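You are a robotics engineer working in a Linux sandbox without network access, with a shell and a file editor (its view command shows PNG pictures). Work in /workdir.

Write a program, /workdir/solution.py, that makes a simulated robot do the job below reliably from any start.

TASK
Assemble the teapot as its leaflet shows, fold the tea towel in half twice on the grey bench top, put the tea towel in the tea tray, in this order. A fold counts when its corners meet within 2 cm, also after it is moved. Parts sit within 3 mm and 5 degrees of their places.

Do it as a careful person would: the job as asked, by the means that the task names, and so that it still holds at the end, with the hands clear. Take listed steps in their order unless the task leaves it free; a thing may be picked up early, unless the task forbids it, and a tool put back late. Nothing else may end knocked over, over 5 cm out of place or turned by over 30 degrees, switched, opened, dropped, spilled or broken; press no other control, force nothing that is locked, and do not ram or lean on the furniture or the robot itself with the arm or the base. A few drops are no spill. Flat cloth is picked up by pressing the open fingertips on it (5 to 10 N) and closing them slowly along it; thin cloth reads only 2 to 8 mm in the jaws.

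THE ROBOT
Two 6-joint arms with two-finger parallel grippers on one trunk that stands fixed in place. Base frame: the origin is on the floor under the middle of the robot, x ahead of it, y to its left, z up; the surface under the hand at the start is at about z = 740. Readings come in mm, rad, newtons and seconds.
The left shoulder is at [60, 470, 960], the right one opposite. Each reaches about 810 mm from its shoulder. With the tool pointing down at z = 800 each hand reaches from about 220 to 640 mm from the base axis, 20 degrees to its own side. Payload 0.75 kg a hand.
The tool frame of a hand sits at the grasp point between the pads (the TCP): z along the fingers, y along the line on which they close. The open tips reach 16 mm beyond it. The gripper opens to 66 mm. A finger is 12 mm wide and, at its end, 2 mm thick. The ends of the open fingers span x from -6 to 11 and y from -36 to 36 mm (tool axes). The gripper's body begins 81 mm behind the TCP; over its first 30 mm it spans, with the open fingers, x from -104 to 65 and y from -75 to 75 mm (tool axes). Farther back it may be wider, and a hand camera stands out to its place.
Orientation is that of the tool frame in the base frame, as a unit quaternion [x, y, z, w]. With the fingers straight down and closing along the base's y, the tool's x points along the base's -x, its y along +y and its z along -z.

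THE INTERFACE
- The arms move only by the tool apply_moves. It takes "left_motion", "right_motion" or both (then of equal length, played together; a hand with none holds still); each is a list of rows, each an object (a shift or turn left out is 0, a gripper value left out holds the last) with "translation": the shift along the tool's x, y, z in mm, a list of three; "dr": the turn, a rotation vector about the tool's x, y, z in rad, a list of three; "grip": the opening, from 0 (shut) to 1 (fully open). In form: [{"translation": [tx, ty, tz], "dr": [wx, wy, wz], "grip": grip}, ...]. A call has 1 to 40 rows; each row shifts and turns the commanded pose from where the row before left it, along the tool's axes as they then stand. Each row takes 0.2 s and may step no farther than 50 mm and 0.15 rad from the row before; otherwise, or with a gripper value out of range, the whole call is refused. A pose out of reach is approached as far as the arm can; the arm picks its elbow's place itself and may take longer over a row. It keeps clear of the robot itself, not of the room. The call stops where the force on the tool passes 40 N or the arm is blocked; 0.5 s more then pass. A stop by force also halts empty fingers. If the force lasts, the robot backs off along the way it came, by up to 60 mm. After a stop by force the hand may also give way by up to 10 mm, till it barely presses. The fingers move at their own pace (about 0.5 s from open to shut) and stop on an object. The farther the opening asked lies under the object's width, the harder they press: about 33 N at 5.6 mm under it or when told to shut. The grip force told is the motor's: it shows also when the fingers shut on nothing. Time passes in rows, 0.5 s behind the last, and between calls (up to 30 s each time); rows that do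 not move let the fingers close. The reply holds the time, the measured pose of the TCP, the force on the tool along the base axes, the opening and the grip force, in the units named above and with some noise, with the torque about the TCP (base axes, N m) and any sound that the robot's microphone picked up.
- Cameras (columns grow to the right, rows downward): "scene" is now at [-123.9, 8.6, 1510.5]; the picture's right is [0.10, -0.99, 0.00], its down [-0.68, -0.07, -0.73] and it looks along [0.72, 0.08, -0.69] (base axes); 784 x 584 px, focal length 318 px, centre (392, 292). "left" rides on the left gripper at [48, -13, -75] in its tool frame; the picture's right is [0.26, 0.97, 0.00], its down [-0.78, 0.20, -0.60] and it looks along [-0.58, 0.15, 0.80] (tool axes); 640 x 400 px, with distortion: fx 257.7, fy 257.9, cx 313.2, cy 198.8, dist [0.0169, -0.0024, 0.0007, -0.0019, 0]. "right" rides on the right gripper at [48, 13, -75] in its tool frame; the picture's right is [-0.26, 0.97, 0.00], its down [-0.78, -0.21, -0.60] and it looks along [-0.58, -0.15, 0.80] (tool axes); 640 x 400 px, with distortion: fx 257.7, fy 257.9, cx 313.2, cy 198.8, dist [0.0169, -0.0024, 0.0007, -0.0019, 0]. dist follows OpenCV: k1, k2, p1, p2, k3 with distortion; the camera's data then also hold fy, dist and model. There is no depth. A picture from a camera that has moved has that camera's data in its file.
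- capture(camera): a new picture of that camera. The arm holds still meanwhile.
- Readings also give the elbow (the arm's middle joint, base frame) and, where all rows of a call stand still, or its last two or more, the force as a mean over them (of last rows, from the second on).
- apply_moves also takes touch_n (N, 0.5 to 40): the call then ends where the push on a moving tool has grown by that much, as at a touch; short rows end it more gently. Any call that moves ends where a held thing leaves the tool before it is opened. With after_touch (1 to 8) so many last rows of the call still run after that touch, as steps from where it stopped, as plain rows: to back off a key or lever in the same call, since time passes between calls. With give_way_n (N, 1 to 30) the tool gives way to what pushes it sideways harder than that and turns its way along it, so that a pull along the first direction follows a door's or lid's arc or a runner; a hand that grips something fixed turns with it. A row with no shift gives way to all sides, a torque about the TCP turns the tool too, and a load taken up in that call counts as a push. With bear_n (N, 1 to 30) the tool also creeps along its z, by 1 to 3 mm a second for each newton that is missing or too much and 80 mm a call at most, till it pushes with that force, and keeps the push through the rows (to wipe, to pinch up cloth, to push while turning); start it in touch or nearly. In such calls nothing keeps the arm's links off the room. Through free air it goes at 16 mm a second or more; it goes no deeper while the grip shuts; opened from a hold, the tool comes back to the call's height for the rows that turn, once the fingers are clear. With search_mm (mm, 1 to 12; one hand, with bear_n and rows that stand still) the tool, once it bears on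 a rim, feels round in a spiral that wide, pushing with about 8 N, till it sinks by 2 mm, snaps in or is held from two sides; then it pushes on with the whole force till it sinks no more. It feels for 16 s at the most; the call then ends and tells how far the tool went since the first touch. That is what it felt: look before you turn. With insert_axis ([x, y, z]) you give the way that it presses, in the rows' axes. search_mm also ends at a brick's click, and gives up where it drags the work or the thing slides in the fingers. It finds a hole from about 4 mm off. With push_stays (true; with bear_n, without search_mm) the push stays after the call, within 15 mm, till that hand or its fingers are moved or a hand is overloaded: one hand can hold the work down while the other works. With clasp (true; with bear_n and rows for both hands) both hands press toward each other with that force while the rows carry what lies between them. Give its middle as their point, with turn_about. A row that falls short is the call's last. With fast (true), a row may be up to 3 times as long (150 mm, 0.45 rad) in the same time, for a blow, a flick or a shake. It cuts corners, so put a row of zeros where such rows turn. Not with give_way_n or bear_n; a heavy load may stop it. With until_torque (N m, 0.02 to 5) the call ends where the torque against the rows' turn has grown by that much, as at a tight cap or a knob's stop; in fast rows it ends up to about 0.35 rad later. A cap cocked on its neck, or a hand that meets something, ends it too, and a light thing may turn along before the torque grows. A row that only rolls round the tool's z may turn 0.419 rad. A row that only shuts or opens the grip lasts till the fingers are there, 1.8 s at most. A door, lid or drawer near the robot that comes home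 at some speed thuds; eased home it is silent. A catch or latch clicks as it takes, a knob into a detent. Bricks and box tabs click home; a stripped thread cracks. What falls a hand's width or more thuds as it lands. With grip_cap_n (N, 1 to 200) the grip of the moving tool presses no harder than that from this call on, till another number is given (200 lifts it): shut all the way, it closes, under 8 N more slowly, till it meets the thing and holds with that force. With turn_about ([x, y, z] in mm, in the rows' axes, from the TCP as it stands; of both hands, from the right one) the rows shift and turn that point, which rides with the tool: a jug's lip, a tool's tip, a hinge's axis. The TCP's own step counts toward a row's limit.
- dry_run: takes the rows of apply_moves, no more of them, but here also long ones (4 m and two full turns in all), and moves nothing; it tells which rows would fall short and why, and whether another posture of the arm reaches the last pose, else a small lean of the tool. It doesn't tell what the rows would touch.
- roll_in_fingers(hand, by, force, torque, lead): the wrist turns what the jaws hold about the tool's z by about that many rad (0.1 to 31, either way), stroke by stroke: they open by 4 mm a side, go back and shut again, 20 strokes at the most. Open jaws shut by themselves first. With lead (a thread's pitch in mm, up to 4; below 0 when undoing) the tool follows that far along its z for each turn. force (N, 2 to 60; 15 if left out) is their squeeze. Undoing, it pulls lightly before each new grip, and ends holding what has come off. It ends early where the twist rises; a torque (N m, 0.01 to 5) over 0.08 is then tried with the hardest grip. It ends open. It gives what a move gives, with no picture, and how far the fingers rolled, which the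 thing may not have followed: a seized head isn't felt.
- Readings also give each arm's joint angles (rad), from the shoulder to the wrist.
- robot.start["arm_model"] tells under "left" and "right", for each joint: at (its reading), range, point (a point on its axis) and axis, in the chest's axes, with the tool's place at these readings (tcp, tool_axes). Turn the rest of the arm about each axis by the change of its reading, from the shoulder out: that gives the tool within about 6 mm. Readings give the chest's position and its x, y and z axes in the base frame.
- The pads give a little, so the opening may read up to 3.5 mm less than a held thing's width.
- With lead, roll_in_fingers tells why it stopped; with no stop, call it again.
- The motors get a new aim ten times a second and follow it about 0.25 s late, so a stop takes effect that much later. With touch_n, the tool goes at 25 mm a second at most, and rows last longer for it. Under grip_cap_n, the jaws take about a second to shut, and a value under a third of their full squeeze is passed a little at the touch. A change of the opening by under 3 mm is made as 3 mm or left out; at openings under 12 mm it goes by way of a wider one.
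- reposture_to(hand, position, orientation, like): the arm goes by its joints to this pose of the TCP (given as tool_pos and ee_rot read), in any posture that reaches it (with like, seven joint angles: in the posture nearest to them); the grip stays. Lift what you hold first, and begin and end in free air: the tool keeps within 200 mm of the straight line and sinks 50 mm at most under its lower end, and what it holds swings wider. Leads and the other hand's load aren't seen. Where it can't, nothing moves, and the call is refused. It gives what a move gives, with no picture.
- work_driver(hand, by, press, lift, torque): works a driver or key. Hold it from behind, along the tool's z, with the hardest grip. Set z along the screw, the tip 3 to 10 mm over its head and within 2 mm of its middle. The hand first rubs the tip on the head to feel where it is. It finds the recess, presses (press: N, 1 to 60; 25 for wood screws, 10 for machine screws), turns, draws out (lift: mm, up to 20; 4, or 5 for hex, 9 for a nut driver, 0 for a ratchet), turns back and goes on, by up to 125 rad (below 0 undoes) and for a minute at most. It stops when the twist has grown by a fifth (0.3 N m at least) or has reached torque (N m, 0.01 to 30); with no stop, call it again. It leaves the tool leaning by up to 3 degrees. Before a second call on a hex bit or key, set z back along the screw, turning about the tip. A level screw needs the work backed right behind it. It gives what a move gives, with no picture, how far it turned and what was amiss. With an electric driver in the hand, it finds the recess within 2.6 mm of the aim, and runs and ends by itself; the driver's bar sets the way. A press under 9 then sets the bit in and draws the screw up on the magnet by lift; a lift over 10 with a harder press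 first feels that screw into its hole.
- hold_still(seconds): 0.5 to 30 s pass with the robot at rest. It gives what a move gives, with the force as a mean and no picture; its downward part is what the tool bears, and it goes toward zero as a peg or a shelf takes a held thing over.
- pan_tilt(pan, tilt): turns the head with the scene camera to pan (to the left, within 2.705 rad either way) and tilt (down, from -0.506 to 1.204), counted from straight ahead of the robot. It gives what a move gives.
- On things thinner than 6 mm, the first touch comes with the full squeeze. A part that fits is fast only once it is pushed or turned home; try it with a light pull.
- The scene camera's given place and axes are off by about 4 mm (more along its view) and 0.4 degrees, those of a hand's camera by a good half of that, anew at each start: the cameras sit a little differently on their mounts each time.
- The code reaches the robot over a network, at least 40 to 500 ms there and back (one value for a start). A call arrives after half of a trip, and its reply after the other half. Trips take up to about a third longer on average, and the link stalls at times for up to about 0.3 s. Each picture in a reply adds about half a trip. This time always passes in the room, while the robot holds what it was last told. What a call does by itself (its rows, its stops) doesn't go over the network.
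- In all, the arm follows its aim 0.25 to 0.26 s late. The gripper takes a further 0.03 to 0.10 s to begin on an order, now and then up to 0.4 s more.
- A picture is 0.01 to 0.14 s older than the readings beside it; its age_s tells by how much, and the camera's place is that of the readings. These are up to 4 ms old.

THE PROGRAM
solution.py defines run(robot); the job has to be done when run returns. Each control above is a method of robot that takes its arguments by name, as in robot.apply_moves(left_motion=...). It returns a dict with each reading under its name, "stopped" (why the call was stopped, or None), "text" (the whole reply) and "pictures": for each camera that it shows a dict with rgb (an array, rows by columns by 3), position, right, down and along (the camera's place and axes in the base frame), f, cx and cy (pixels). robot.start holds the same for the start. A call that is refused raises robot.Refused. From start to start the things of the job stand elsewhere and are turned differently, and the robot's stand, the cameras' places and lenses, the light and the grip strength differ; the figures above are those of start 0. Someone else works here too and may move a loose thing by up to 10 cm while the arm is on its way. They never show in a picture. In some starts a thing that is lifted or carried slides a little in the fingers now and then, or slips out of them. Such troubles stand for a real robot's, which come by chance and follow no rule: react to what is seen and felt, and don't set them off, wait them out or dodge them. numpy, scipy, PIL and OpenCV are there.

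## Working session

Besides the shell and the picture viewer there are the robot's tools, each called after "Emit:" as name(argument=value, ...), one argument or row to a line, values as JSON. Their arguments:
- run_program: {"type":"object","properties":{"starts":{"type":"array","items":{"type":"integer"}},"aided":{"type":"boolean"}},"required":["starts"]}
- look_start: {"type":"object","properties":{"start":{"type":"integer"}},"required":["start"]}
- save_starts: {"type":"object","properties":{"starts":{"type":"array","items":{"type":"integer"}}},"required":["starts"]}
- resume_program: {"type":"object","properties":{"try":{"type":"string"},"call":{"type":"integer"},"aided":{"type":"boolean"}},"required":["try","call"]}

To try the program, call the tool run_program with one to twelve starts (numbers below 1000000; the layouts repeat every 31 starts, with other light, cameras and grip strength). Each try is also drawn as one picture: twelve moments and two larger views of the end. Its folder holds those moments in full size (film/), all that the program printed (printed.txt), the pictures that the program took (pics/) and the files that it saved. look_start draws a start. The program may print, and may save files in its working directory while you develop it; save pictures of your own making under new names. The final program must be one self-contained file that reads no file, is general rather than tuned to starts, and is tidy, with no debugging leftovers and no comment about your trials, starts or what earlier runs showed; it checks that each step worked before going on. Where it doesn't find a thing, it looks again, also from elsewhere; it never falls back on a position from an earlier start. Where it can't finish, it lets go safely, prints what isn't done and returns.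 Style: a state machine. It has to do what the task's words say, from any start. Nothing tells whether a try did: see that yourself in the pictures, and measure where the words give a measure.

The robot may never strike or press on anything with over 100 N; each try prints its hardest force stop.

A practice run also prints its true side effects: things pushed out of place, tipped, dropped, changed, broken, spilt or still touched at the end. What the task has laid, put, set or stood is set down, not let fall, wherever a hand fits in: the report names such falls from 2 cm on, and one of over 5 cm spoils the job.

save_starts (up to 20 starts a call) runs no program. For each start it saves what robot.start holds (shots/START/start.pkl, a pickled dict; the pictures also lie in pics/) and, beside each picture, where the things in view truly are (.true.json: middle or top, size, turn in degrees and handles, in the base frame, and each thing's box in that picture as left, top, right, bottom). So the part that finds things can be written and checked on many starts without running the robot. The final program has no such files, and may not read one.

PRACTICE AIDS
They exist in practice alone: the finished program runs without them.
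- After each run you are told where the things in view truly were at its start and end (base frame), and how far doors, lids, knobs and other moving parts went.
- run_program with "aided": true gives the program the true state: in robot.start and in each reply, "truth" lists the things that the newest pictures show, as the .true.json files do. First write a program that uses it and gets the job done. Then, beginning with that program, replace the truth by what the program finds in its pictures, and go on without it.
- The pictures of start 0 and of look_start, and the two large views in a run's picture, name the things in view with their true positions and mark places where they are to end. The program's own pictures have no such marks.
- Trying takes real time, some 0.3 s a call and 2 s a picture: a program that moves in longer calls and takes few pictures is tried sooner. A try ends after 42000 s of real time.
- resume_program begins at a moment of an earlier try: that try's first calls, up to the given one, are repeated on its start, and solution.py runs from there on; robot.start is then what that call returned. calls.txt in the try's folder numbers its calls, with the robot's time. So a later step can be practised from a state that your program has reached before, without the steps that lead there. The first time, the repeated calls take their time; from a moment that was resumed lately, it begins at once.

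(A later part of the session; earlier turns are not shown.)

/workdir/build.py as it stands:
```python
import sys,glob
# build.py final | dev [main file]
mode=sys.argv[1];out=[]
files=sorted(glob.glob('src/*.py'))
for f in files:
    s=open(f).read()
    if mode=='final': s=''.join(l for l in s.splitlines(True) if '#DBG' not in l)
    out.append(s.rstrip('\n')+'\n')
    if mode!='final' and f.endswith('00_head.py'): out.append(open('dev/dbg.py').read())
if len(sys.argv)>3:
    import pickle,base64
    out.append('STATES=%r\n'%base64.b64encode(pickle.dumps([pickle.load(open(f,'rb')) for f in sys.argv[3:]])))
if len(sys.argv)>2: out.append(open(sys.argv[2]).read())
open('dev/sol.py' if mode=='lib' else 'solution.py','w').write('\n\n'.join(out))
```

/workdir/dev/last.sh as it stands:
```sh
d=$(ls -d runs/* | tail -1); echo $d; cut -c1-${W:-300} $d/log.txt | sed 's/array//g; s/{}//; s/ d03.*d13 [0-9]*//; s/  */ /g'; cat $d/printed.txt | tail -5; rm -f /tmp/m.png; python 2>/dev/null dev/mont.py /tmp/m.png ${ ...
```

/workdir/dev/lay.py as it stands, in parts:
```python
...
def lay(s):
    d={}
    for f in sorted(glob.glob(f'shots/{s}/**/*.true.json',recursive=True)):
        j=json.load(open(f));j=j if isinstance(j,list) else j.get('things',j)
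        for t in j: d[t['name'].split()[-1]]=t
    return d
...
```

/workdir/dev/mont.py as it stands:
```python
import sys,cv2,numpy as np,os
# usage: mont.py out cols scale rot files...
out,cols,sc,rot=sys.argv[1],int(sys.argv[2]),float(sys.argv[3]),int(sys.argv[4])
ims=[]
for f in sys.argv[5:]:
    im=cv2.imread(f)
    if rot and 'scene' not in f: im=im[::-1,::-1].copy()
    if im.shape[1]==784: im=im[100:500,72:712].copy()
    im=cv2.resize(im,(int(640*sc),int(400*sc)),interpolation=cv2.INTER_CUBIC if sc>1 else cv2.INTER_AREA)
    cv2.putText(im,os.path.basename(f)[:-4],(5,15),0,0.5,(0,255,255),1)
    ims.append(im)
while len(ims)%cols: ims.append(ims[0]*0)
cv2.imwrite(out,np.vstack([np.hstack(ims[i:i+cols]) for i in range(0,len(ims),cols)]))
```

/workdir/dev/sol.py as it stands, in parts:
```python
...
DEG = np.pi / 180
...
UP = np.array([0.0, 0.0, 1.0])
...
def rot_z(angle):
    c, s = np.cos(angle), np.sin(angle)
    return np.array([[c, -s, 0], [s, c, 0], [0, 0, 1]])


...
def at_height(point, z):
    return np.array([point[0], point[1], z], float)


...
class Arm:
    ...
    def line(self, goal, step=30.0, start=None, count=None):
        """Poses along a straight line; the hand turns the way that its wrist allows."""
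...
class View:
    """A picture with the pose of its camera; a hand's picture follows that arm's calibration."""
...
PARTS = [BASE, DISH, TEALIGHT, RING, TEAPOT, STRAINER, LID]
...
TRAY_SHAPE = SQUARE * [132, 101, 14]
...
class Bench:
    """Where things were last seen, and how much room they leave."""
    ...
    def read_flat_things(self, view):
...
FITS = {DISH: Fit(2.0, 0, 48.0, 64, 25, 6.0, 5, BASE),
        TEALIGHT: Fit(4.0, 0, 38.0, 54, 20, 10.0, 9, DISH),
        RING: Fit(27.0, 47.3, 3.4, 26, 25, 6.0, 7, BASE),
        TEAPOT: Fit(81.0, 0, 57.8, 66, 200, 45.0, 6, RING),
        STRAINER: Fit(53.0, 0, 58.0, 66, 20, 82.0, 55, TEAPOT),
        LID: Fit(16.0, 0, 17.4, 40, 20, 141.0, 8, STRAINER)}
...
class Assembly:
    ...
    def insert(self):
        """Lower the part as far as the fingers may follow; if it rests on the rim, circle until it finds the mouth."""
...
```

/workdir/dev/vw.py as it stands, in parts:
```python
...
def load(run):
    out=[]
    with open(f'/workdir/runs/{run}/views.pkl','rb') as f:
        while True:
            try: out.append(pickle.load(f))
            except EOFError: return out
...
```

Emit:
resume_program(
  try="042_start25",
  call=452,
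  aided=true,
)

```text
start 25: the program ran to its end; ended at 923 s after 45 calls; force stops 0; side effects: none; picture: runs/044_start25/film.png
truly, at the start (base frame, mm): teapot warmer base middle [428.0, 413.0, 746.0], turned -87.0 degrees; candle dish middle [589.0, -254.0, 746.0], turned -119.0 degrees; tealight middle [590.0, -155.0, 748.0], turned 68.0 degrees; warmer ring middle [579.0, 463.0, 762.0], turned 78.0 degrees; enamel teapot middle [278.0, 435.0, 786.0], turned -85.0 degrees; tea strainer middle [454.0, 564.0, 773.0], turned -144.0 degrees; teapot lid middle [713.0, -420.0, 756.0], turned 56.0 degrees; tea towel middle [439.0, 104.0, 741.0], its own corners [[289.0, -99.0, 741.0], [570.0, -104.0, 741.0], [582.0, 299.0, 741.0], [301.0, 303.0, 743.0]], 100% lying open; grey bench top top [550.0, 100.0, 740.0], turned -90.0 degrees; tray top [373.0, -267.0, 746.0], turned -100.0 degrees; teapot leaflet middle [766.0, 300.0, 873.0], turned -88.0 degrees
truly, at the end (base frame, mm): teapot warmer base middle [428.0, 413.0, 746.0], turned -87.0 degrees; warmer ring middle [427.0, 413.0, 768.0], turned 71.0 degrees; enamel teapot middle [428.0, 414.0, 831.0], turned -90.0 degrees; tea strainer middle [428.0, 414.0, 855.0], turned 149.0 degrees; teapot lid middle [429.0, 414.0, 897.0], turned 152.0 degrees; tea towel middle [354.0, -257.0, 751.0], its own corners [[455.0, -205.0, 750.0], [453.0, -207.0, 752.0], [442.0, -193.0, 747.0], [456.0, -200.0, 748.0]], 27% lying open; grey bench top top [550.0, 100.0, 740.0], turned -90.0 degrees; tray top [373.0, -267.0, 746.0], turned -100.0 degrees
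```

```bash
cd /workdir && cut -c1-260 runs/044_start25/log.txt; W=1 sh dev/last.sh >/dev/null
```

```text
[2 848] [410.8   5.  741. ] 22.06
[10 863] pressed TRUE [[298, -35, 743], [299, -35, 746], [312, -47, 741], [297, -38, 741]] top 765.0 open 0.28 d01 3 d23 17 d03 4 d12 18 d02 19 d13 6 {} [(array([ 225.2,  658.7, 1043.5]), 65.8), (array([410.7,  11.2, 744.4]), 65.8)]
[12 871] turned TRUE [[355, 94, 743], [355, 91, 746], [342, 80, 741], [352, 95, 741]] top 764.0 open 0.28 d01 4 d23 18 d03 4 d12 18 d02 19 d13 7 {} [(array([ 225.2,  658.7, 1043.5]), 65.8), (array([391.4, -22.7, 743.2]), 65.8)]
[15 876] turned TRUE [[356, 93, 743], [356, 91, 746], [343, 80, 741], [353, 94, 741]] top 763.0 open 0.28 d01 4 d23 17 d03 4 d12 18 d02 18 d13 7 {} [(array([ 225.2,  658.7, 1043.5]), 65.8), (array([ 356.7, -226.4,  853.1]), 65.8)]
[17 876] [ 285.7  -93.6  433.6 -138.4  490.4   49.2  342.5   94. ] -70.30
[25 888] pressed TRUE [[357, 93, 743], [357, 91, 746], [343, 80, 741], [353, 94, 741]] top 765.0 open 0.27 d01 4 d23 17 d03 5 d12 18 d02 19 d13 7 {} [(array([ 225.2,  658.8, 1043.5]), 65.8), (array([ 426.3, -115.5,  742.6]), 43.8)]
[27 892] shut TRUE [[364, 81, 743], [364, 77, 746], [350, 68, 741], [360, 82, 741]] top 766.0 open 0.27 d01 5 d23 17 d03 5 d12 17 d02 19 d13 8 {} [(array([ 225.2,  658.8, 1043.5]), 65.8), (array([ 423.8, -109.8,  742.6]), 2.1)]
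[30 895] up TRUE [[364, 66, 743], [364, 62, 746], [350, 53, 741], [360, 67, 741]] top 783.0 open 0.26 d01 5 d23 17 d03 5 d12 17 d02 19 d13 8 {} [(array([ 225.2,  658.8, 1043.5]), 65.8), (array([ 428. , -126.6,  766.5]), 2.1)]
[33 901] a TRUE [[416, -114, 742], [416, -118, 745], [400, -123, 741], [412, -113, 741]] top 792.0 open 0.26 d01 5 d23 16 d03 4 d12 17 d02 18 d13 8 {} [(array([ 225.2,  658.8, 1043.5]), 65.8), (array([ 434. , -314.2,  777.4]), 1.8)]
[36 905] b TRUE [[458, -171, 769], [456, -174, 769], [439, -166, 768], [455, -167, 770]] top 786.0 open 0.26 d01 4 d23 16 d03 5 d12 19 d02 20 d13 7 {} [(array([ 225.2,  658.8, 1043.5]), 65.8), (array([ 331.2, -329.5,  771.2]), 1.8)]
[39 908] down TRUE [[455, -205, 750], [452, -208, 752], [441, -193, 747], [455, -200, 748]] top 773.0 open 0.26 d01 5 d23 16 d03 5 d12 19 d02 19 d13 9 {} [(array([ 225.2,  658.8, 1043.5]), 65.8), (array([ 274.8, -311.1,  755.9]), 1.8)]
[43 915] free TRUE [[455, -205, 750], [453, -207, 752], [442, -193, 747], [456, -200, 748]] top 773.0 open 0.27 d01 3 d23 16 d03 5 d12 18 d02 18 d13 9 {} [(array([ 225.2,  658.8, 1043.6]), 65.8), (array([ 263.6, -315.3,  817.3]), 65.8)]
[45 922] end TRUE [[455, -205, 750], [453, -207, 752], [442, -193, 747], [456, -200, 748]] top 773.0 open 0.27 d01 3 d23 16 d03 5 d12 18 d02 18 d13 9 {} [(array([ 225.2,  658.8, 1043.6]), 65.8), (array([ 228.7, -657.2, 1042.4]), 65.8)]
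```

View /tmp/m.png

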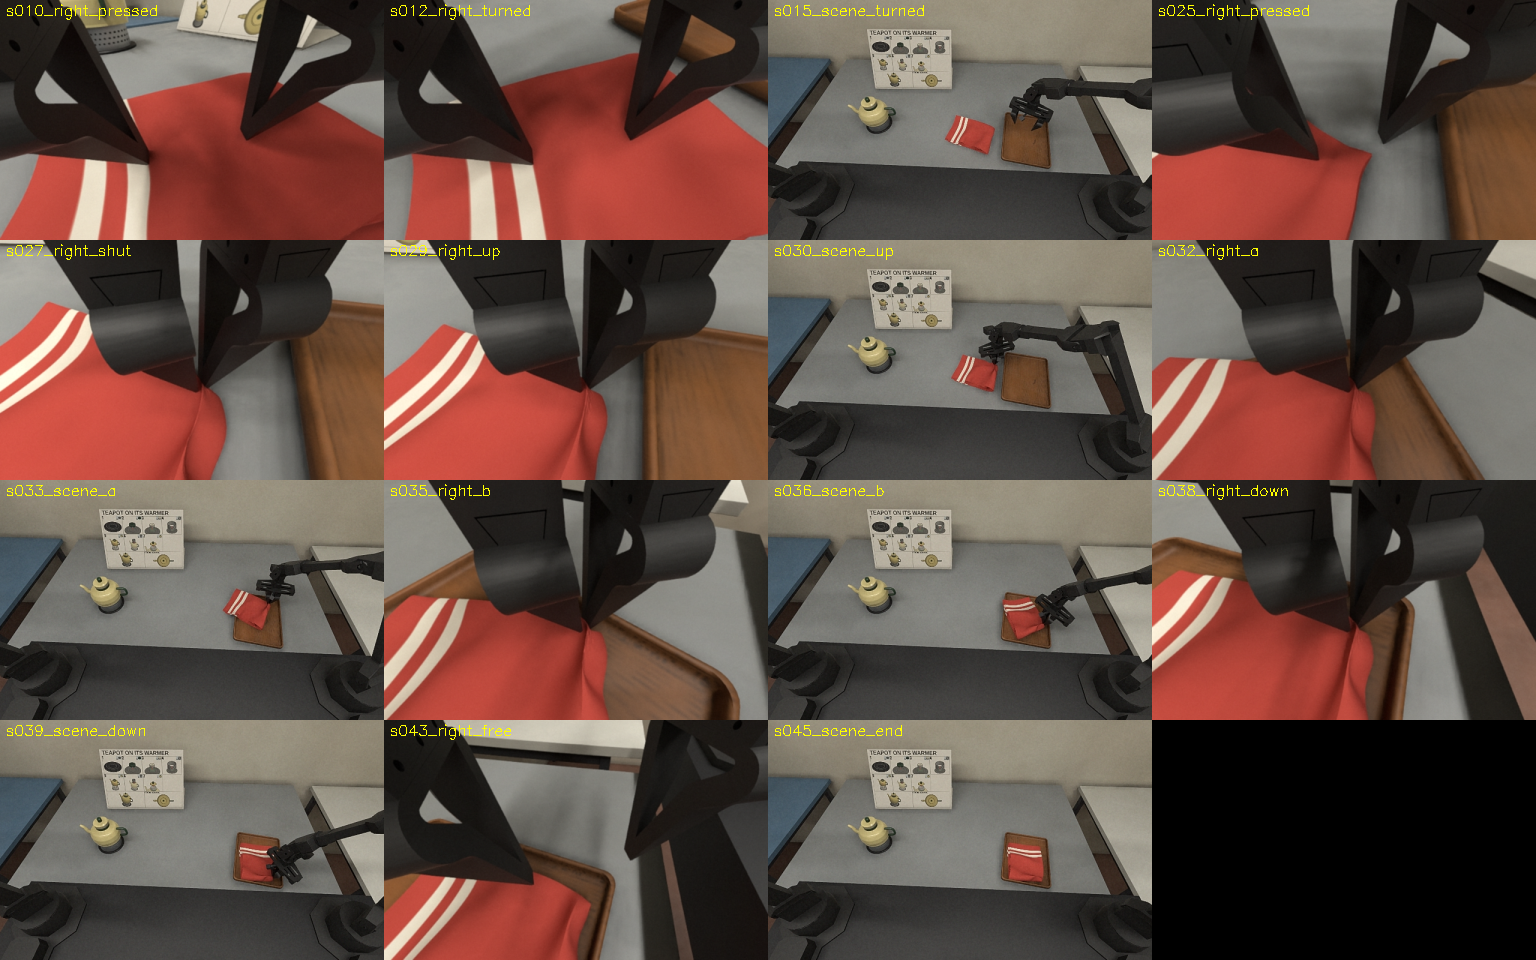

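```bash
cd /workdir && cat dev/lay.py; ls shots/0; python - <<'EOF'
import json,glob
f=glob.glob('/workdir/shots/0/pics/*scene*.true.json')[0]
for t in json.load(open(f)) if isinstance(json.load(open(f)),list) else json.load(open(f)).get('things'):
    if any(k in t['name'] for k in ('leaf','tray','towel','bench')): print(t)
EOF
```

```text
import json,glob,numpy as np
def lay(s):
    d={}
    for f in sorted(glob.glob(f'shots/{s}/**/*.true.json',recursive=True)):
        j=json.load(open(f));j=j if isinstance(j,list) else j.get('things',j)
        for t in j: d[t['name'].split()[-1]]=t
    return d
if __name__=='__main__':
  for s in range(31):
    d=lay(s);c=np.array(d['towel']['own_corners'])[:,:2];b=np.array(d['base']['centre'][:2]);t=d['tray']
    k=[x for x in d['base'] if 'turn' in x or 'yaw' in x][0]
    nl=c[np.argmax(c@[-1,1])];nr=c[np.argmax(c@[-1,-1])];v=nl-b
    print(s,'base',b.astype(int),int(d['base'][k]),'pot',int(d['teapot'][k]),'NL',nl.astype(int),'NR',nr.astype(int),'d',int(np.hypot(*v)),int(np.degrees(np.arctan2(v[1],v[0]))),'tray',np.array(t.get('top',t.get('centre')))[:2].astype(int),int(t[k]+90))
pics
start.pkl
{'name': 'tea towel', 'centre': [435.0, 151.0, 741.0], 'corners': [[577.0, 347.0, 741.0], [295.0, 349.0, 744.0], [286.0, -54.0, 742.0], [568.0, -56.0, 741.0]], 'top_z': 744.0, 'own_corners': [[286.0, -54.0, 742.0], [568.0, -56.0, 741.0], [577.0, 347.0, 741.0], [295.0, 349.0, 744.0]], 'lies_open': 1.0, 'box': [286, 308, 437, 401]}
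{'name': 'grey bench top', 'top': [600.0, 150.0, 740.0], 'size': [1340.0, 740.0], 'yaw': -90.0}
{'name': 'tray', 'top': [435.0, -213.0, 746.0], 'size': [188.0, 248.0], 'yaw': -91.0}
```

```bash
cd /workdir && cat > dev/plot.py <<'EOF'
import sys;sys.path.insert(0,'dev')
from lay import *
import cv2
def rect(c,size,yaw):
    a=np.radians(yaw);R=np.array([[np.cos(a),-np.sin(a)],[np.sin(a),np.cos(a)]])
    return np.array(c[:2])+(np.array([[-1,-1],[1,-1],[1,1],[-1,1]])*np.array(size[:2])/2)@R.T
S=0.24
def px(p): p=np.array(p,float)[...,:2];return np.stack([(620-p[...,1])*S,(1000-p[...,0])*S],-1).round().astype(np.int32)
def draw(s):
    d=lay(s);im=np.full((215,300,3),255,np.uint8)
    cv2.polylines(im,[px(rect(d['top']['top'],d['top']['size'],d['top']['yaw']))],1,(150,150,150))
    cv2.polylines(im,[px(rect(d['tray']['top'],[200,260],d['tray']['yaw']))],1,(0,100,180))
    cv2.polylines(im,[px(d['towel']['own_corners'])],1,(0,0,255))
    cv2.circle(im,tuple(px(d['base']['centre']).tolist()),int(62*S),(0,150,0))
    if 'leaflet' in d: l=d['leaflet'];cv2.polylines(im,[px(rect(l['centre'],[420,125],l['yaw']))],1,(255,0,0))
    cv2.line(im,tuple(px([172,700]).tolist()),tuple(px([172,-700]).tolist()),(0,0,0));cv2.line(im,tuple(px([172,0]).tolist()),tuple(px([1000,0]).tolist()),(220,220,220))
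    cv2.putText(im,str(s),(3,15),0,.5,(0,0,0));return im
def sheet(ims,f,n=6):
    ims=ims+[ims[0]*0]*(-len(ims)%n);cv2.imwrite(f,np.vstack([np.hstack(ims[i:i+n]) for i in range(0,len(ims),n)]))
if __name__=='__main__':
    sheet([draw(s) for s in range(31)],'/tmp/p.png')
    for s in range(31):
        d=lay(s);c=np.array(d['towel']['own_corners']);print(s,d.get('leaflet',{}).get('centre'),d['top']['top'][:2],np.linalg.norm(c-np.roll(c,-1,0),axis=1).round(),d['towel']['top_z'])
EOF
python dev/plot.py
```

```text
Traceback (most recent call last):
  File "/workdir/dev/plot.py", line 21, in <module>
    sheet([draw(s) for s in range(31)],'/tmp/p.png')
           ~~~~^^^
  File "/workdir/dev/plot.py", line 12, in draw
    cv2.polylines(im,[px(rect(d['tray']['top'],[200,260],d['tray']['yaw']))],1,(0,100,180))
                              ~~~~~~~~~^^^^^^^
KeyError: 'top'
```

View /tmp/p.png

```text
The path /tmp/p.png does not exist. Please provide a valid path.
```

```bash
cd /workdir && sed -i "s/rect(d\['tray'\]\['top'\]/rect(d['tray'].get('top',d['tray'].get('centre'))/" dev/plot.py && python dev/plot.py; python - <<'EOF'
import sys;sys.path.insert(0,'/workdir/dev')
from lay import *
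for s in range(31):
    t=lay(s)['tray']
    if 'top' not in t: print(s,t)
EOF
```

```text
0 None [600.0, 150.0] [282. 403. 282. 403.] 744.0
1 None [550.0, 150.0] [282. 403. 282. 403.] 744.0
2 None [600.0, 50.0] [281. 402. 281. 402.] 744.0
3 None [550.0, -50.0] [281. 403. 281. 402.] 743.0
4 None [550.0, -100.0] [282. 403. 281. 402.] 744.0
5 None [600.0, 0.0] [279. 401. 281. 398.] 753.0
6 [756.0, 219.0, 873.0] [550.0, 50.0] [281. 403. 281. 403.] 744.0
7 None [600.0, 50.0] [281. 403. 280. 402.] 744.0
8 None [550.0, 0.0] [281. 403. 281. 402.] 744.0
9 None [600.0, -50.0] [281. 402. 281. 402.] 744.0
10 [786.0, 200.0, 873.0] [550.0, 0.0] [281. 402. 282. 402.] 744.0
11 [779.0, 401.0, 873.0] [550.0, 200.0] [282. 403. 282. 403.] 744.0
12 [772.0, 332.0, 873.0] [600.0, 50.0] [282. 403. 282. 403.] 744.0
13 None [600.0, 50.0] [281. 402. 282. 402.] 743.0
14 None [600.0, -50.0] [282. 403. 282. 403.] 744.0
15 None [550.0, 50.0] [282. 403. 282. 403.] 744.0
16 None [550.0, 0.0] [281. 402. 281. 402.] 743.0
17 None [600.0, 50.0] [282. 403. 282. 403.] 744.0
18 None [550.0, 0.0] [282. 402. 281. 403.] 744.0
19 None [600.0, -50.0] [282. 403. 282. 403.] 744.0
20 None [600.0, 0.0] [281. 403. 281. 402.] 743.0
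21 None [600.0, 150.0] [281. 402. 281. 402.] 744.0
22 None [550.0, 0.0] [281. 403. 281. 402.] 744.0
23 None [550.0, 0.0] [281. 402. 281. 402.] 743.0
24 None [600.0, 50.0] [281. 402. 281. 402.] 744.0
25 [766.0, 300.0, 873.0] [550.0, 100.0] [281. 403. 281. 402.] 743.0
26 [779.0, 213.0, 873.0] [550.0, 100.0] [281. 402. 281. 403.] 744.0
27 None [600.0, -50.0] [279. 396. 281. 400.] 760.0
28 None [550.0, 100.0] [281. 402. 281. 402.] 744.0
29 None [550.0, 0.0] [281. 401. 281. 402.] 744.0
30 None [550.0, 0.0] [281. 402. 282. 402.] 744.0
3 {'name': 'tea tray', 'centre': [339.0, -379.0, 749.0], 'size': [200.0, 260.0, 18.0], 'yaw': -92.0, 'tilt': 0, 'foot_top_z': [740.0, 758.0], 'box': [517, 243, 598, 330]}
4 {'name': 'tea tray', 'centre': [334.0, -459.0, 749.0], 'size': [200.0, 260.0, 18.0], 'yaw': -93.0, 'tilt': 0, 'foot_top_z': [740.0, 758.0], 'box': [540, 234, 630, 320]}
7 {'name': 'tea tray', 'centre': [382.0, -279.0, 749.0], 'size': [200.0, 260.0, 18.0], 'yaw': -81.0, 'tilt': 0, 'foot_top_z': [740.0, 758.0], 'box': [420, 243, 518, 328]}
8 {'name': 'tea tray', 'centre': [371.0, -353.0, 749.0], 'size': [200.0, 260.0, 18.0], 'yaw': -88.0, 'tilt': 0, 'foot_top_z': [740.0, 758.0], 'box': [480, 299, 584, 387]}
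9 {'name': 'tea tray', 'centre': [384.0, -427.0, 749.0], 'size': [200.0, 260.0, 18.0], 'yaw': -96.0, 'tilt': 0, 'foot_top_z': [740.0, 758.0], 'box': [539, 299, 639, 400]}
10 {'name': 'tea tray', 'centre': [322.0, -326.0, 749.0], 'size': [200.0, 260.0, 18.0], 'yaw': -90.0, 'tilt': 0, 'foot_top_z': [740.0, 758.0], 'box': [475, 336, 575, 419]}
11 {'name': 'tea tray', 'centre': [335.0, -148.0, 749.0], 'size': [200.0, 260.0, 18.0], 'yaw': -92.0, 'tilt': 0, 'foot_top_z': [740.0, 758.0], 'box': [442, 293, 532, 392]}
12 {'name': 'tea tray', 'centre': [375.0, -272.0, 749.0], 'size': [200.0, 260.0, 18.0], 'yaw': -87.0, 'tilt': 0, 'foot_top_z': [740.0, 758.0], 'box': [440, 262, 534, 346]}
13 {'name': 'tea tray', 'centre': [391.0, -301.0, 749.0], 'size': [200.0, 260.0, 18.0], 'yaw': -93.0, 'tilt': 0, 'foot_top_z': [740.0, 758.0], 'box': [454, 251, 553, 340]}
14 {'name': 'tea tray', 'centre': [421.0, -378.0, 749.0], 'size': [200.0, 260.0, 18.0], 'yaw': -91.0, 'tilt': 0, 'foot_top_z': [740.0, 758.0], 'box': [510, 323, 613, 416]}
15 {'name': 'tea tray', 'centre': [341.0, -276.0, 749.0], 'size': [200.0, 260.0, 18.0], 'yaw': -84.0, 'tilt': 0, 'foot_top_z': [740.0, 758.0], 'box': [440, 241, 548, 333]}
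16 {'name': 'tea tray', 'centre': [334.0, -352.0, 749.0], 'size': [200.0, 260.0, 18.0], 'yaw': -98.0, 'tilt': 0, 'foot_top_z': [740.0, 758.0], 'box': [478, 326, 562, 408]}
19 {'name': 'tea tray', 'centre': [410.0, -398.0, 749.0], 'size': [200.0, 260.0, 18.0], 'yaw': -109.0, 'tilt': 0, 'foot_top_z': [740.0, 758.0], 'box': [511, 232, 602, 328]}
20 {'name': 'tea tray', 'centre': [380.0, -347.0, 749.0], 'size': [200.0, 260.0, 18.0], 'yaw': -90.0, 'tilt': 0, 'foot_top_z': [740.0, 758.0], 'box': [481, 259, 574, 341]}
21 {'name': 'tea tray', 'centre': [391.0, -238.0, 749.0], 'size': [200.0, 260.0, 18.0], 'yaw': -76.0, 'tilt': 0, 'foot_top_z': [740.0, 758.0], 'box': [446, 299, 546, 387]}
22 {'name': 'tea tray', 'centre': [403.0, -397.0, 749.0], 'size': [200.0, 260.0, 18.0], 'yaw': -78.0, 'tilt': 0, 'foot_top_z': [740.0, 758.0], 'box': [499, 278, 618, 374]}
23 {'name': 'tea tray', 'centre': [362.0, -394.0, 749.0], 'size': [200.0, 260.0, 18.0], 'yaw': -91.0, 'tilt': 0, 'foot_top_z': [740.0, 758.0], 'box': [512, 210, 622, 308]}
26 {'name': 'tea tray', 'centre': [354.0, -288.0, 749.0], 'size': [200.0, 260.0, 18.0], 'yaw': -81.0, 'tilt': 0, 'foot_top_z': [740.0, 758.0], 'box': [462, 257, 586, 363]}
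27 {'name': 'tea tray', 'centre': [420.0, -364.0, 749.0], 'size': [200.0, 260.0, 18.0], 'yaw': -88.0, 'tilt': 0, 'foot_top_z': [740.0, 758.0], 'box': [536, 254, 630, 349]}
28 {'name': 'tea tray', 'centre': [334.0, -227.0, 749.0], 'size': [200.0, 260.0, 18.0], 'yaw': -81.0, 'tilt': 0, 'foot_top_z': [740.0, 758.0], 'box': [446, 330, 561, 428]}
29 {'name': 'tea tray', 'centre': [349.0, -365.0, 749.0], 'size': [200.0, 260.0, 18.0], 'yaw': -96.0, 'tilt': 0, 'foot_top_z': [740.0, 758.0], 'box': [481, 235, 556, 313]}
30 {'name': 'tea tray', 'centre': [389.0, -402.0, 749.0], 'size': [200.0, 260.0, 18.0], 'yaw': -87.0, 'tilt': 0, 'foot_top_z': [740.0, 758.0], 'box': [482, 263, 583, 347]}
```

View /tmp/p.png

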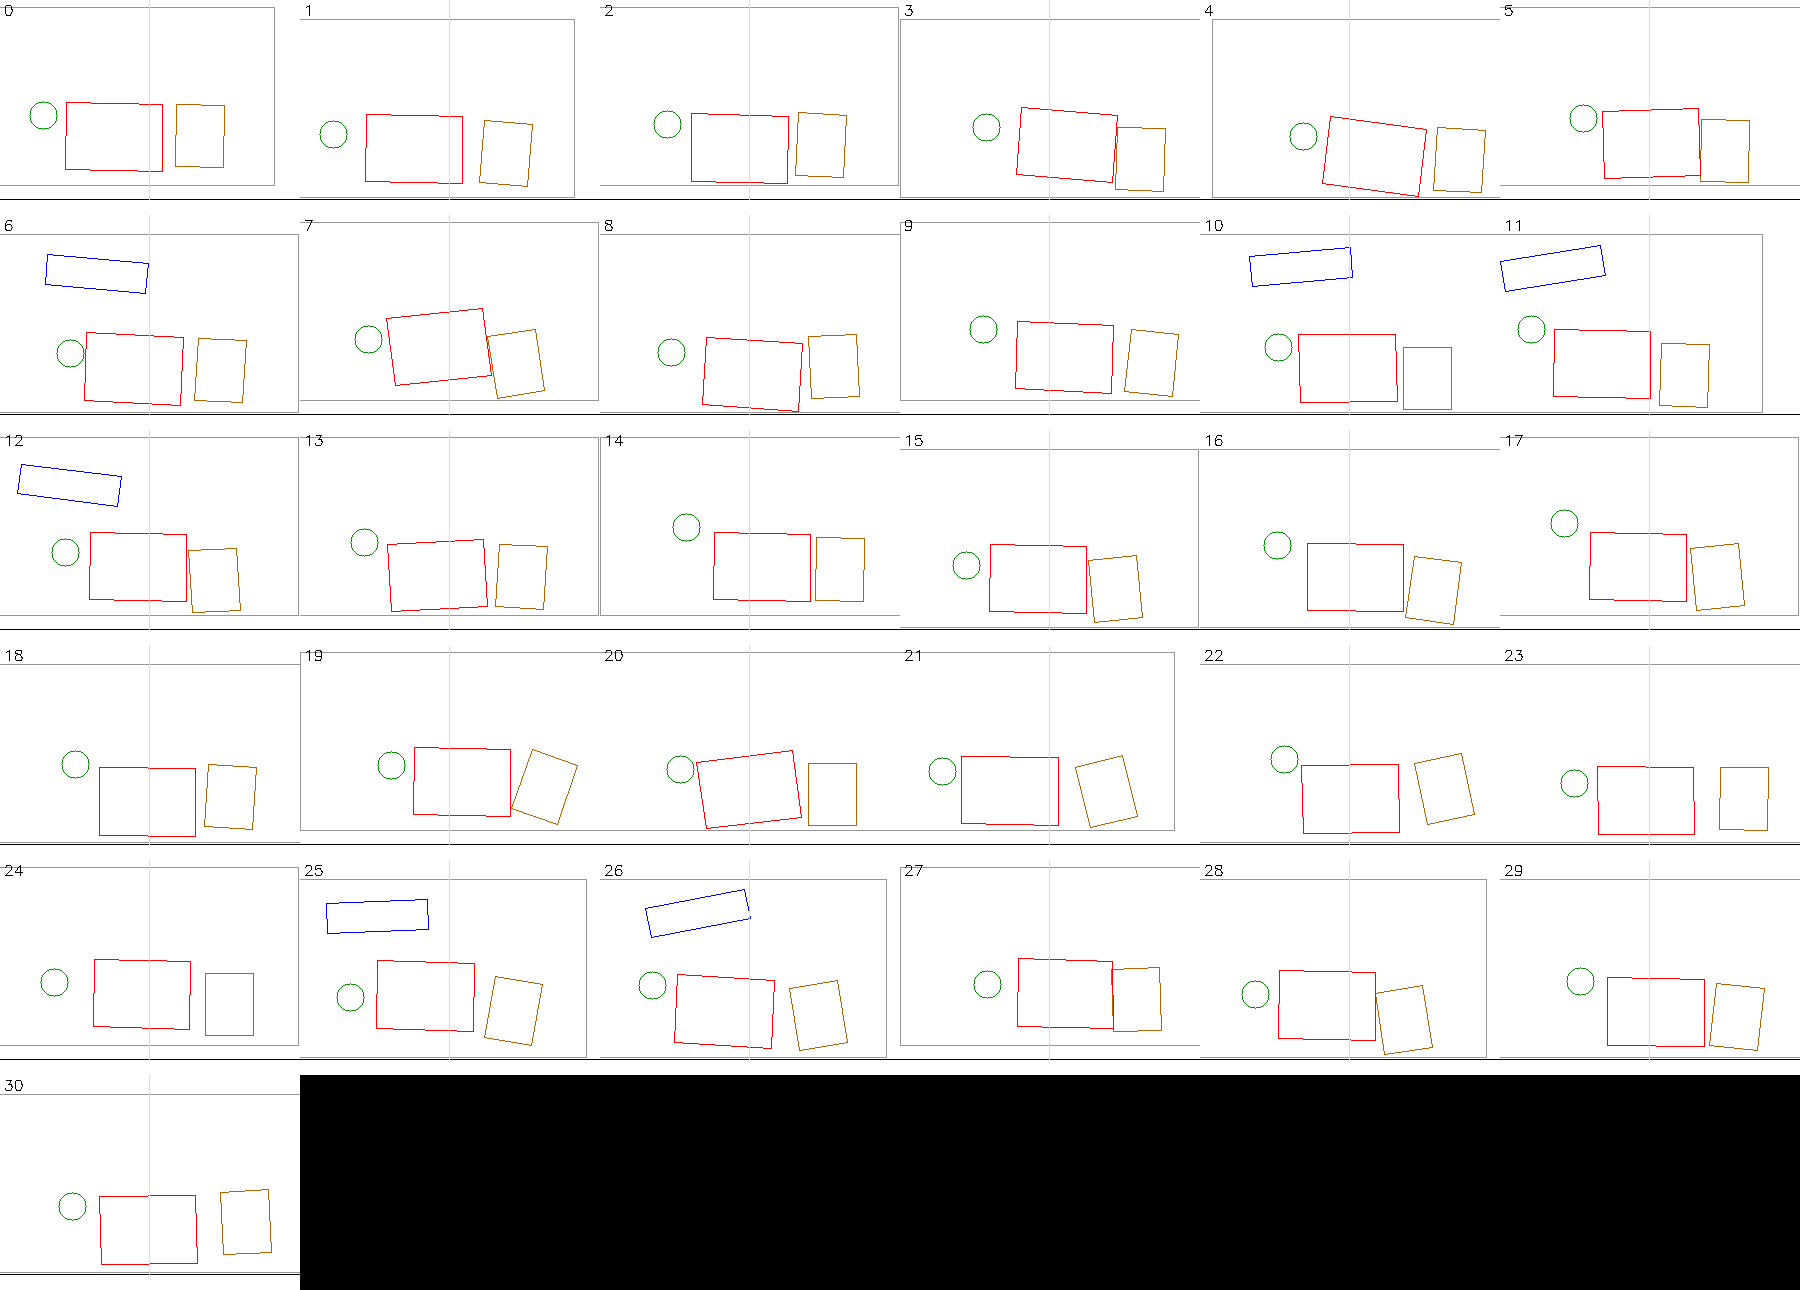

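```bash
cd /workdir && python build.py lib && cat > dev/benches.py <<'EOF'
import sys;sys.path.insert(0,'dev')
import sol;from sol import *
import plot;from plot import lay,px,draw,sheet,rect
sol.dbg=lambda *a:None
def load():
    out=[]
    for s,(leaf,) in enumerate(pickle.load(open('dev/benches.pkl','rb'))):
        d=lay(s);b=Bench();b.leaflet=leaf;base=at_height(d['base']['centre'],740)
        b.feet={p:base+UP*(FITS[p].seat if p in FITS else 0) for p in PARTS}
        t=d['tray'];b.tray=at_height(t.get('top',t.get('centre')),740)+TRAY_SHAPE@rot_z((t['yaw']+90)*DEG).T
        b.towel=np.array(d['towel']['own_corners']);b.edge=d['top']['top'][0]-370;out.append(b)
    return out
def pic(s,b):
    im=draw(s);cv2.polylines(im,[px(b.leaflet)],1,(200,0,200));return im
if __name__=='__main__':
    L=[]
    for s in range(31):
        v=View(pickle.load(open(f'shots/{s}/start.pkl','rb'))['pictures']['scene']);b=Bench();b.read_flat_things(v);L.append((b.leaflet,));print(s,None if b.leaflet is None else b.leaflet[[0,3],:2].ravel())
    pickle.dump(L,open('dev/benches.pkl','wb'))
    sheet([pic(s,b) for s,b in enumerate(load()) if b.leaflet is not None],'/tmp/p.png')
EOF
python dev/benches.py
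```

```text
0 [ 184.2 -644.4  603.8 -660.6]
1 [647.5  42.  650.5 462. ]
2 [775.1  33.4 801.9 452.6]
3 None
4 [ 663.6 -102.3  730.4  312.3]
5 [ 684.9 -103.1  658.1  316.1]
6 [643.9  19.1 687.1 436.9]
7 [ 140.5 -737.9  560.5 -744.1]
8 [673.9  52.7 657.1 472.3]
9 None
10 [719.4 -10.3 665.6 406.3]
11 [734.4 168.9 671.6 584.1]
12 [653.9 138.4 710.1 554.6]
13 [633.2 -17.6 757.8 383.6]
14 [735.3 -60.2 781.7 357.2]
15 [692.8 122.3 656.2 540.7]
16 [710.1 -52.1 653.9 364.1]
17 [ 325.  -745.8  745.  -742.2]
18 [630.4  77.6 712.6 489.4]
19 None
20 [744.6 -17.5 715.4 401.5]
21 [ 194.5 -650.   614.5 -643. ]
22 [713.8 -99.  710.2 321. ]
23 [726.5 -58.5 733.5 361.5]
24 [ 245.5 -736.7  665.5 -736.3]
25 [682.6  93.1 672.4 512.9]
26 [744.6 -16.5 658.4 394.5]
27 [742. -52. 772. 367.]
28 [713.1 -40.1 656.9 376.1]
29 [ 173.5 -653.8  482.5 -369.2]
30 [686.4 -11.7 665.6 407.7]
```

View /tmp/p.png

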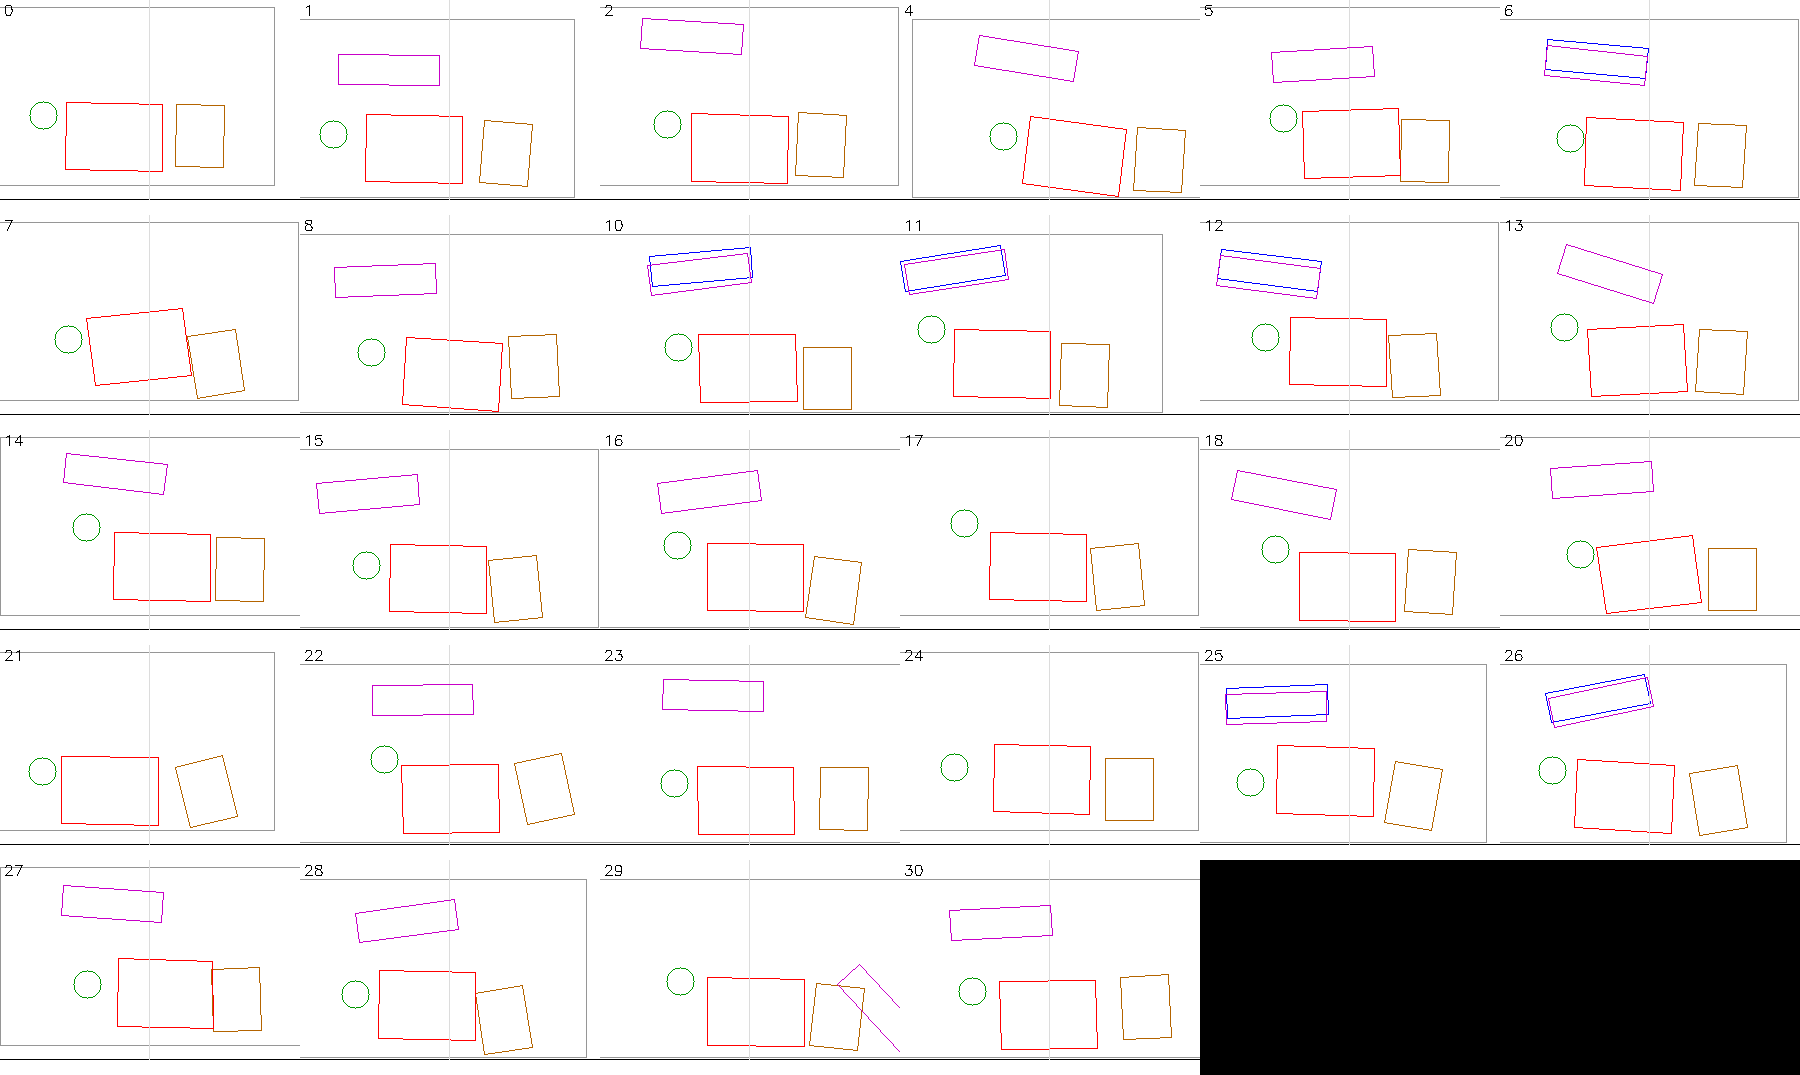

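```bash
cd /workdir && cut -c1-250 runs/029_start25/log.txt | sed 's/array//g; s/ d03.*d13 [0-9]*//'; cut -c1-250 runs/041_start25/log.txt | sed 's/array//g; s/ d03.*d13 [0-9]*//'; python dev/mont.py /tmp/m.png 5 0.55 0 runs/029_start25/s[0-9]*.png runs/041_start25/s[0-9]*.png; grep -h "leaflet" runs/01[0-4]*/log.txt | cut -c1-100 | sort | uniq | head -30
```

```text
[9 670] push base [1.9 1.2] [[[0.1, 0.4], [0.0, 3.3], [0.0, 7.1]], [[0.4, 1.9], [0.5, 3.2], [0.3, 8.4]]] [([ 0.4, -0.9,  0. ]), ([2.3, 3.1, 0.3])]
[11 670] apressed TRUE [[289, -98, 741], [570, -104, 741], [582, 297, 741], [302, 301, 744]] top 744.0 open 1.0 d01 281 d23 280 {} [(([442. , 284.1, 742.6]), 47.9), (([432.2, -83.4, 742.4]), 47.9)]
[14 680] ashut TRUE [[314, -101, 741], [552, -102, 741], [561, 301, 741], [324, 303, 744]] top 758.0 open 0.9 d01 238 d23 237 {} [(([444.4, 283.1, 742.4]), 2.1), (([431.8, -81.5, 742. ]), 4.2)]
[18 684] atop TRUE [[430, -107, 753], [436, -101, 751], [447, 301, 755], [438, 295, 752]] top 893.0 open 0.09 d01 9 d23 11 {} [(([437.8, 283.1, 878.3]), 2.1), (([427. , -88.4, 876.8]), 2.1)]
[22 692] adown TRUE [[402, -128, 741], [410, -122, 743], [414, 281, 742], [412, 274, 741]] top 766.0 open 0.5 d01 10 d23 7 {} [(([294.3, 264.4, 749.1]), 2.1), (([ 285.9, -106.6,  749.5]), 2.1)]
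[28 700] afree TRUE [[402, -128, 741], [410, -122, 743], [414, 281, 742], [412, 274, 741]] top 758.0 open 0.53 d01 10 d23 7 {} [(([234.8, 263.8, 804.9]), 66.1), (([ 228.7, -105.4,  803.1]), 65.5)]
[32 715] aend TRUE [[402, -128, 741], [410, -122, 743], [414, 281, 742], [412, 274, 741]] top 758.0 open 0.53 d01 10 d23 7 {} [(([ 227.4,  657.8, 1046.7]), 66.1), (([ 231.1, -658.3, 1044.2]), 65.5)]
[2 758]    close 99 obst 0.00 []
[5 763]    close 62.18 obst 69.32 [('right', 41, ([  35.2,   49.1,   82.1,   54.4,   58.5, -178.7]))]
[7 773]    close 47.92 obst 118.77 [('right', 8, ([  40.2,   57.6,   74.4,   56.8,   54.9, -177. ]))]
[9 776] before TRUE [[384, -23, 741], [386, -18, 743], [330, 381, 742], [329, 375, 741]] top 826.0 open 0.49 d01 6 d23 6 {} [(([289.4,  -5.5, 811.4]), 1.8), (([357.7, -29.3, 769.9]), 43.8)]
[9 776]    close 26.82 obst 113.62 [('right', 12, ([  44.2,   62.6,   66.2,   56.3,   54.1, -171.6]))]
[11 780] in TRUE [[384, -21, 741], [388, -15, 747], [330, 381, 742], [329, 375, 741]] top 826.0 open 0.49 d01 9 d23 6 {} [(([289.4,  -5.5, 811.4]), 1.8), (([351.3,  13.4, 759.2]), 43.8)]
[11 780] [-3.  -2.7  1.6] [  44.3   62.1   66.6   55.9   54.  -169.8]
[11 780]    close 25.67 obst 0.00 []
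[14 783] over TRUE [[382, -20, 750], [384, -17, 755], [330, 378, 742], [329, 371, 741]] top 792.0 open 0.51 d01 6 d23 7 {} [(([264.5, -20.4, 776.4]), 1.8), (([351.3,  13.4, 759.2]), 43.8)]
[17 786] shut TRUE [[377, -18, 762], [379, -17, 760], [333, 373, 742], [331, 367, 741]] top 792.0 open 0.5 d01 3 d23 6 {} [(([264.5, -20.4, 776.4]), 1.8), (([347.7,   3.1, 747.7]), 2.4)]
[17 786]    from tips [ 38.9  39.2 370.2 364.3] 2.40
[17 786]    close 31.03 obst 0.00 [('right', 5, ([  43.5,   55. ,   70.6,   55.2,   56.1, -170.9]))]
[21 789] up TRUE [[377, -24, 820], [380, -22, 818], [338, 350, 742], [336, 345, 741]] top 850.0 open 0.47 d01 4 d23 5 {} [(([264.6, -19.3, 834.2]), 1.8), (([348.1,  -2.9, 806.1]), 2.4)]
[21 789]    from tips [ 38.4  39.  358.8 354.2] 2.40
[101 246] leaflet [754.9 263.9 872.5] 92.65 0.66
[109 234] leaflet [750.8 394.5 872.5] 101.05 0.57
[155 310] leaflet [738.4 299.  872.5] 93.20 0.56
[271 540] leaflet [771.9 400.  872.5] 100.60 0.57
[277 551] leaflet [771.9 400.  872.5] 100.60 0.56
[283 562] leaflet [768.8 399.  872.5] 101.05 0.58
[289 573] leaflet [768.8 399.  872.5] 101.05 0.58
[295 584] leaflet [768.8 399.  872.5] 101.05 0.58
[301 595] leaflet [768.8 399.  872.5] 101.05 0.57
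[31 82] leaflet [814.8 151.  872.5] 85.45 0.60
[31 83] leaflet [796.6  75.9 872.5] 96.35 0.55
[31 86] leaflet [754.9 263.9 872.5] 92.65 0.66
[5 10] leaflet [742.9 304.5 872.5] 92.75 0.62
[5 12] leaflet [820.8 150.  872.5] 85.90 0.63
[5 12] leaflet [823.9 151.  872.5] 86.80 0.63
[5 13] leaflet [760.2  93.7 872.5] 80.95 0.62
[5 13] leaflet [761.7 389.4 872.5] 99.15 0.70
[5 14] leaflet [777.4  99.6 872.5] 86.45 0.60
[5 14] leaflet [801.2  70.9 872.5] 95.90 0.54
[5 15] leaflet [746.  266.  872.5] 91.85 0.70
[65 187] leaflet [795.1  75.9 872.5] 96.35 0.53
[65 196] leaflet [755.  263.4 872.5] 92.20 0.66
[92 216] leaflet [796.6  75.9 872.5] 96.35 0.56
[93 220] leaflet [776.  100.1 872.5] 88.25 0.59
[95 222] leaflet [816.4 150.5 872.5] 86.35 0.61
[95 228] leaflet [757.4 101.1 872.5] 82.30 0.54
[96 201] leaflet [738.4 299.  872.5] 93.20 0.56
[97 227] leaflet [814.8 151.  872.5] 85.45 0.61
```

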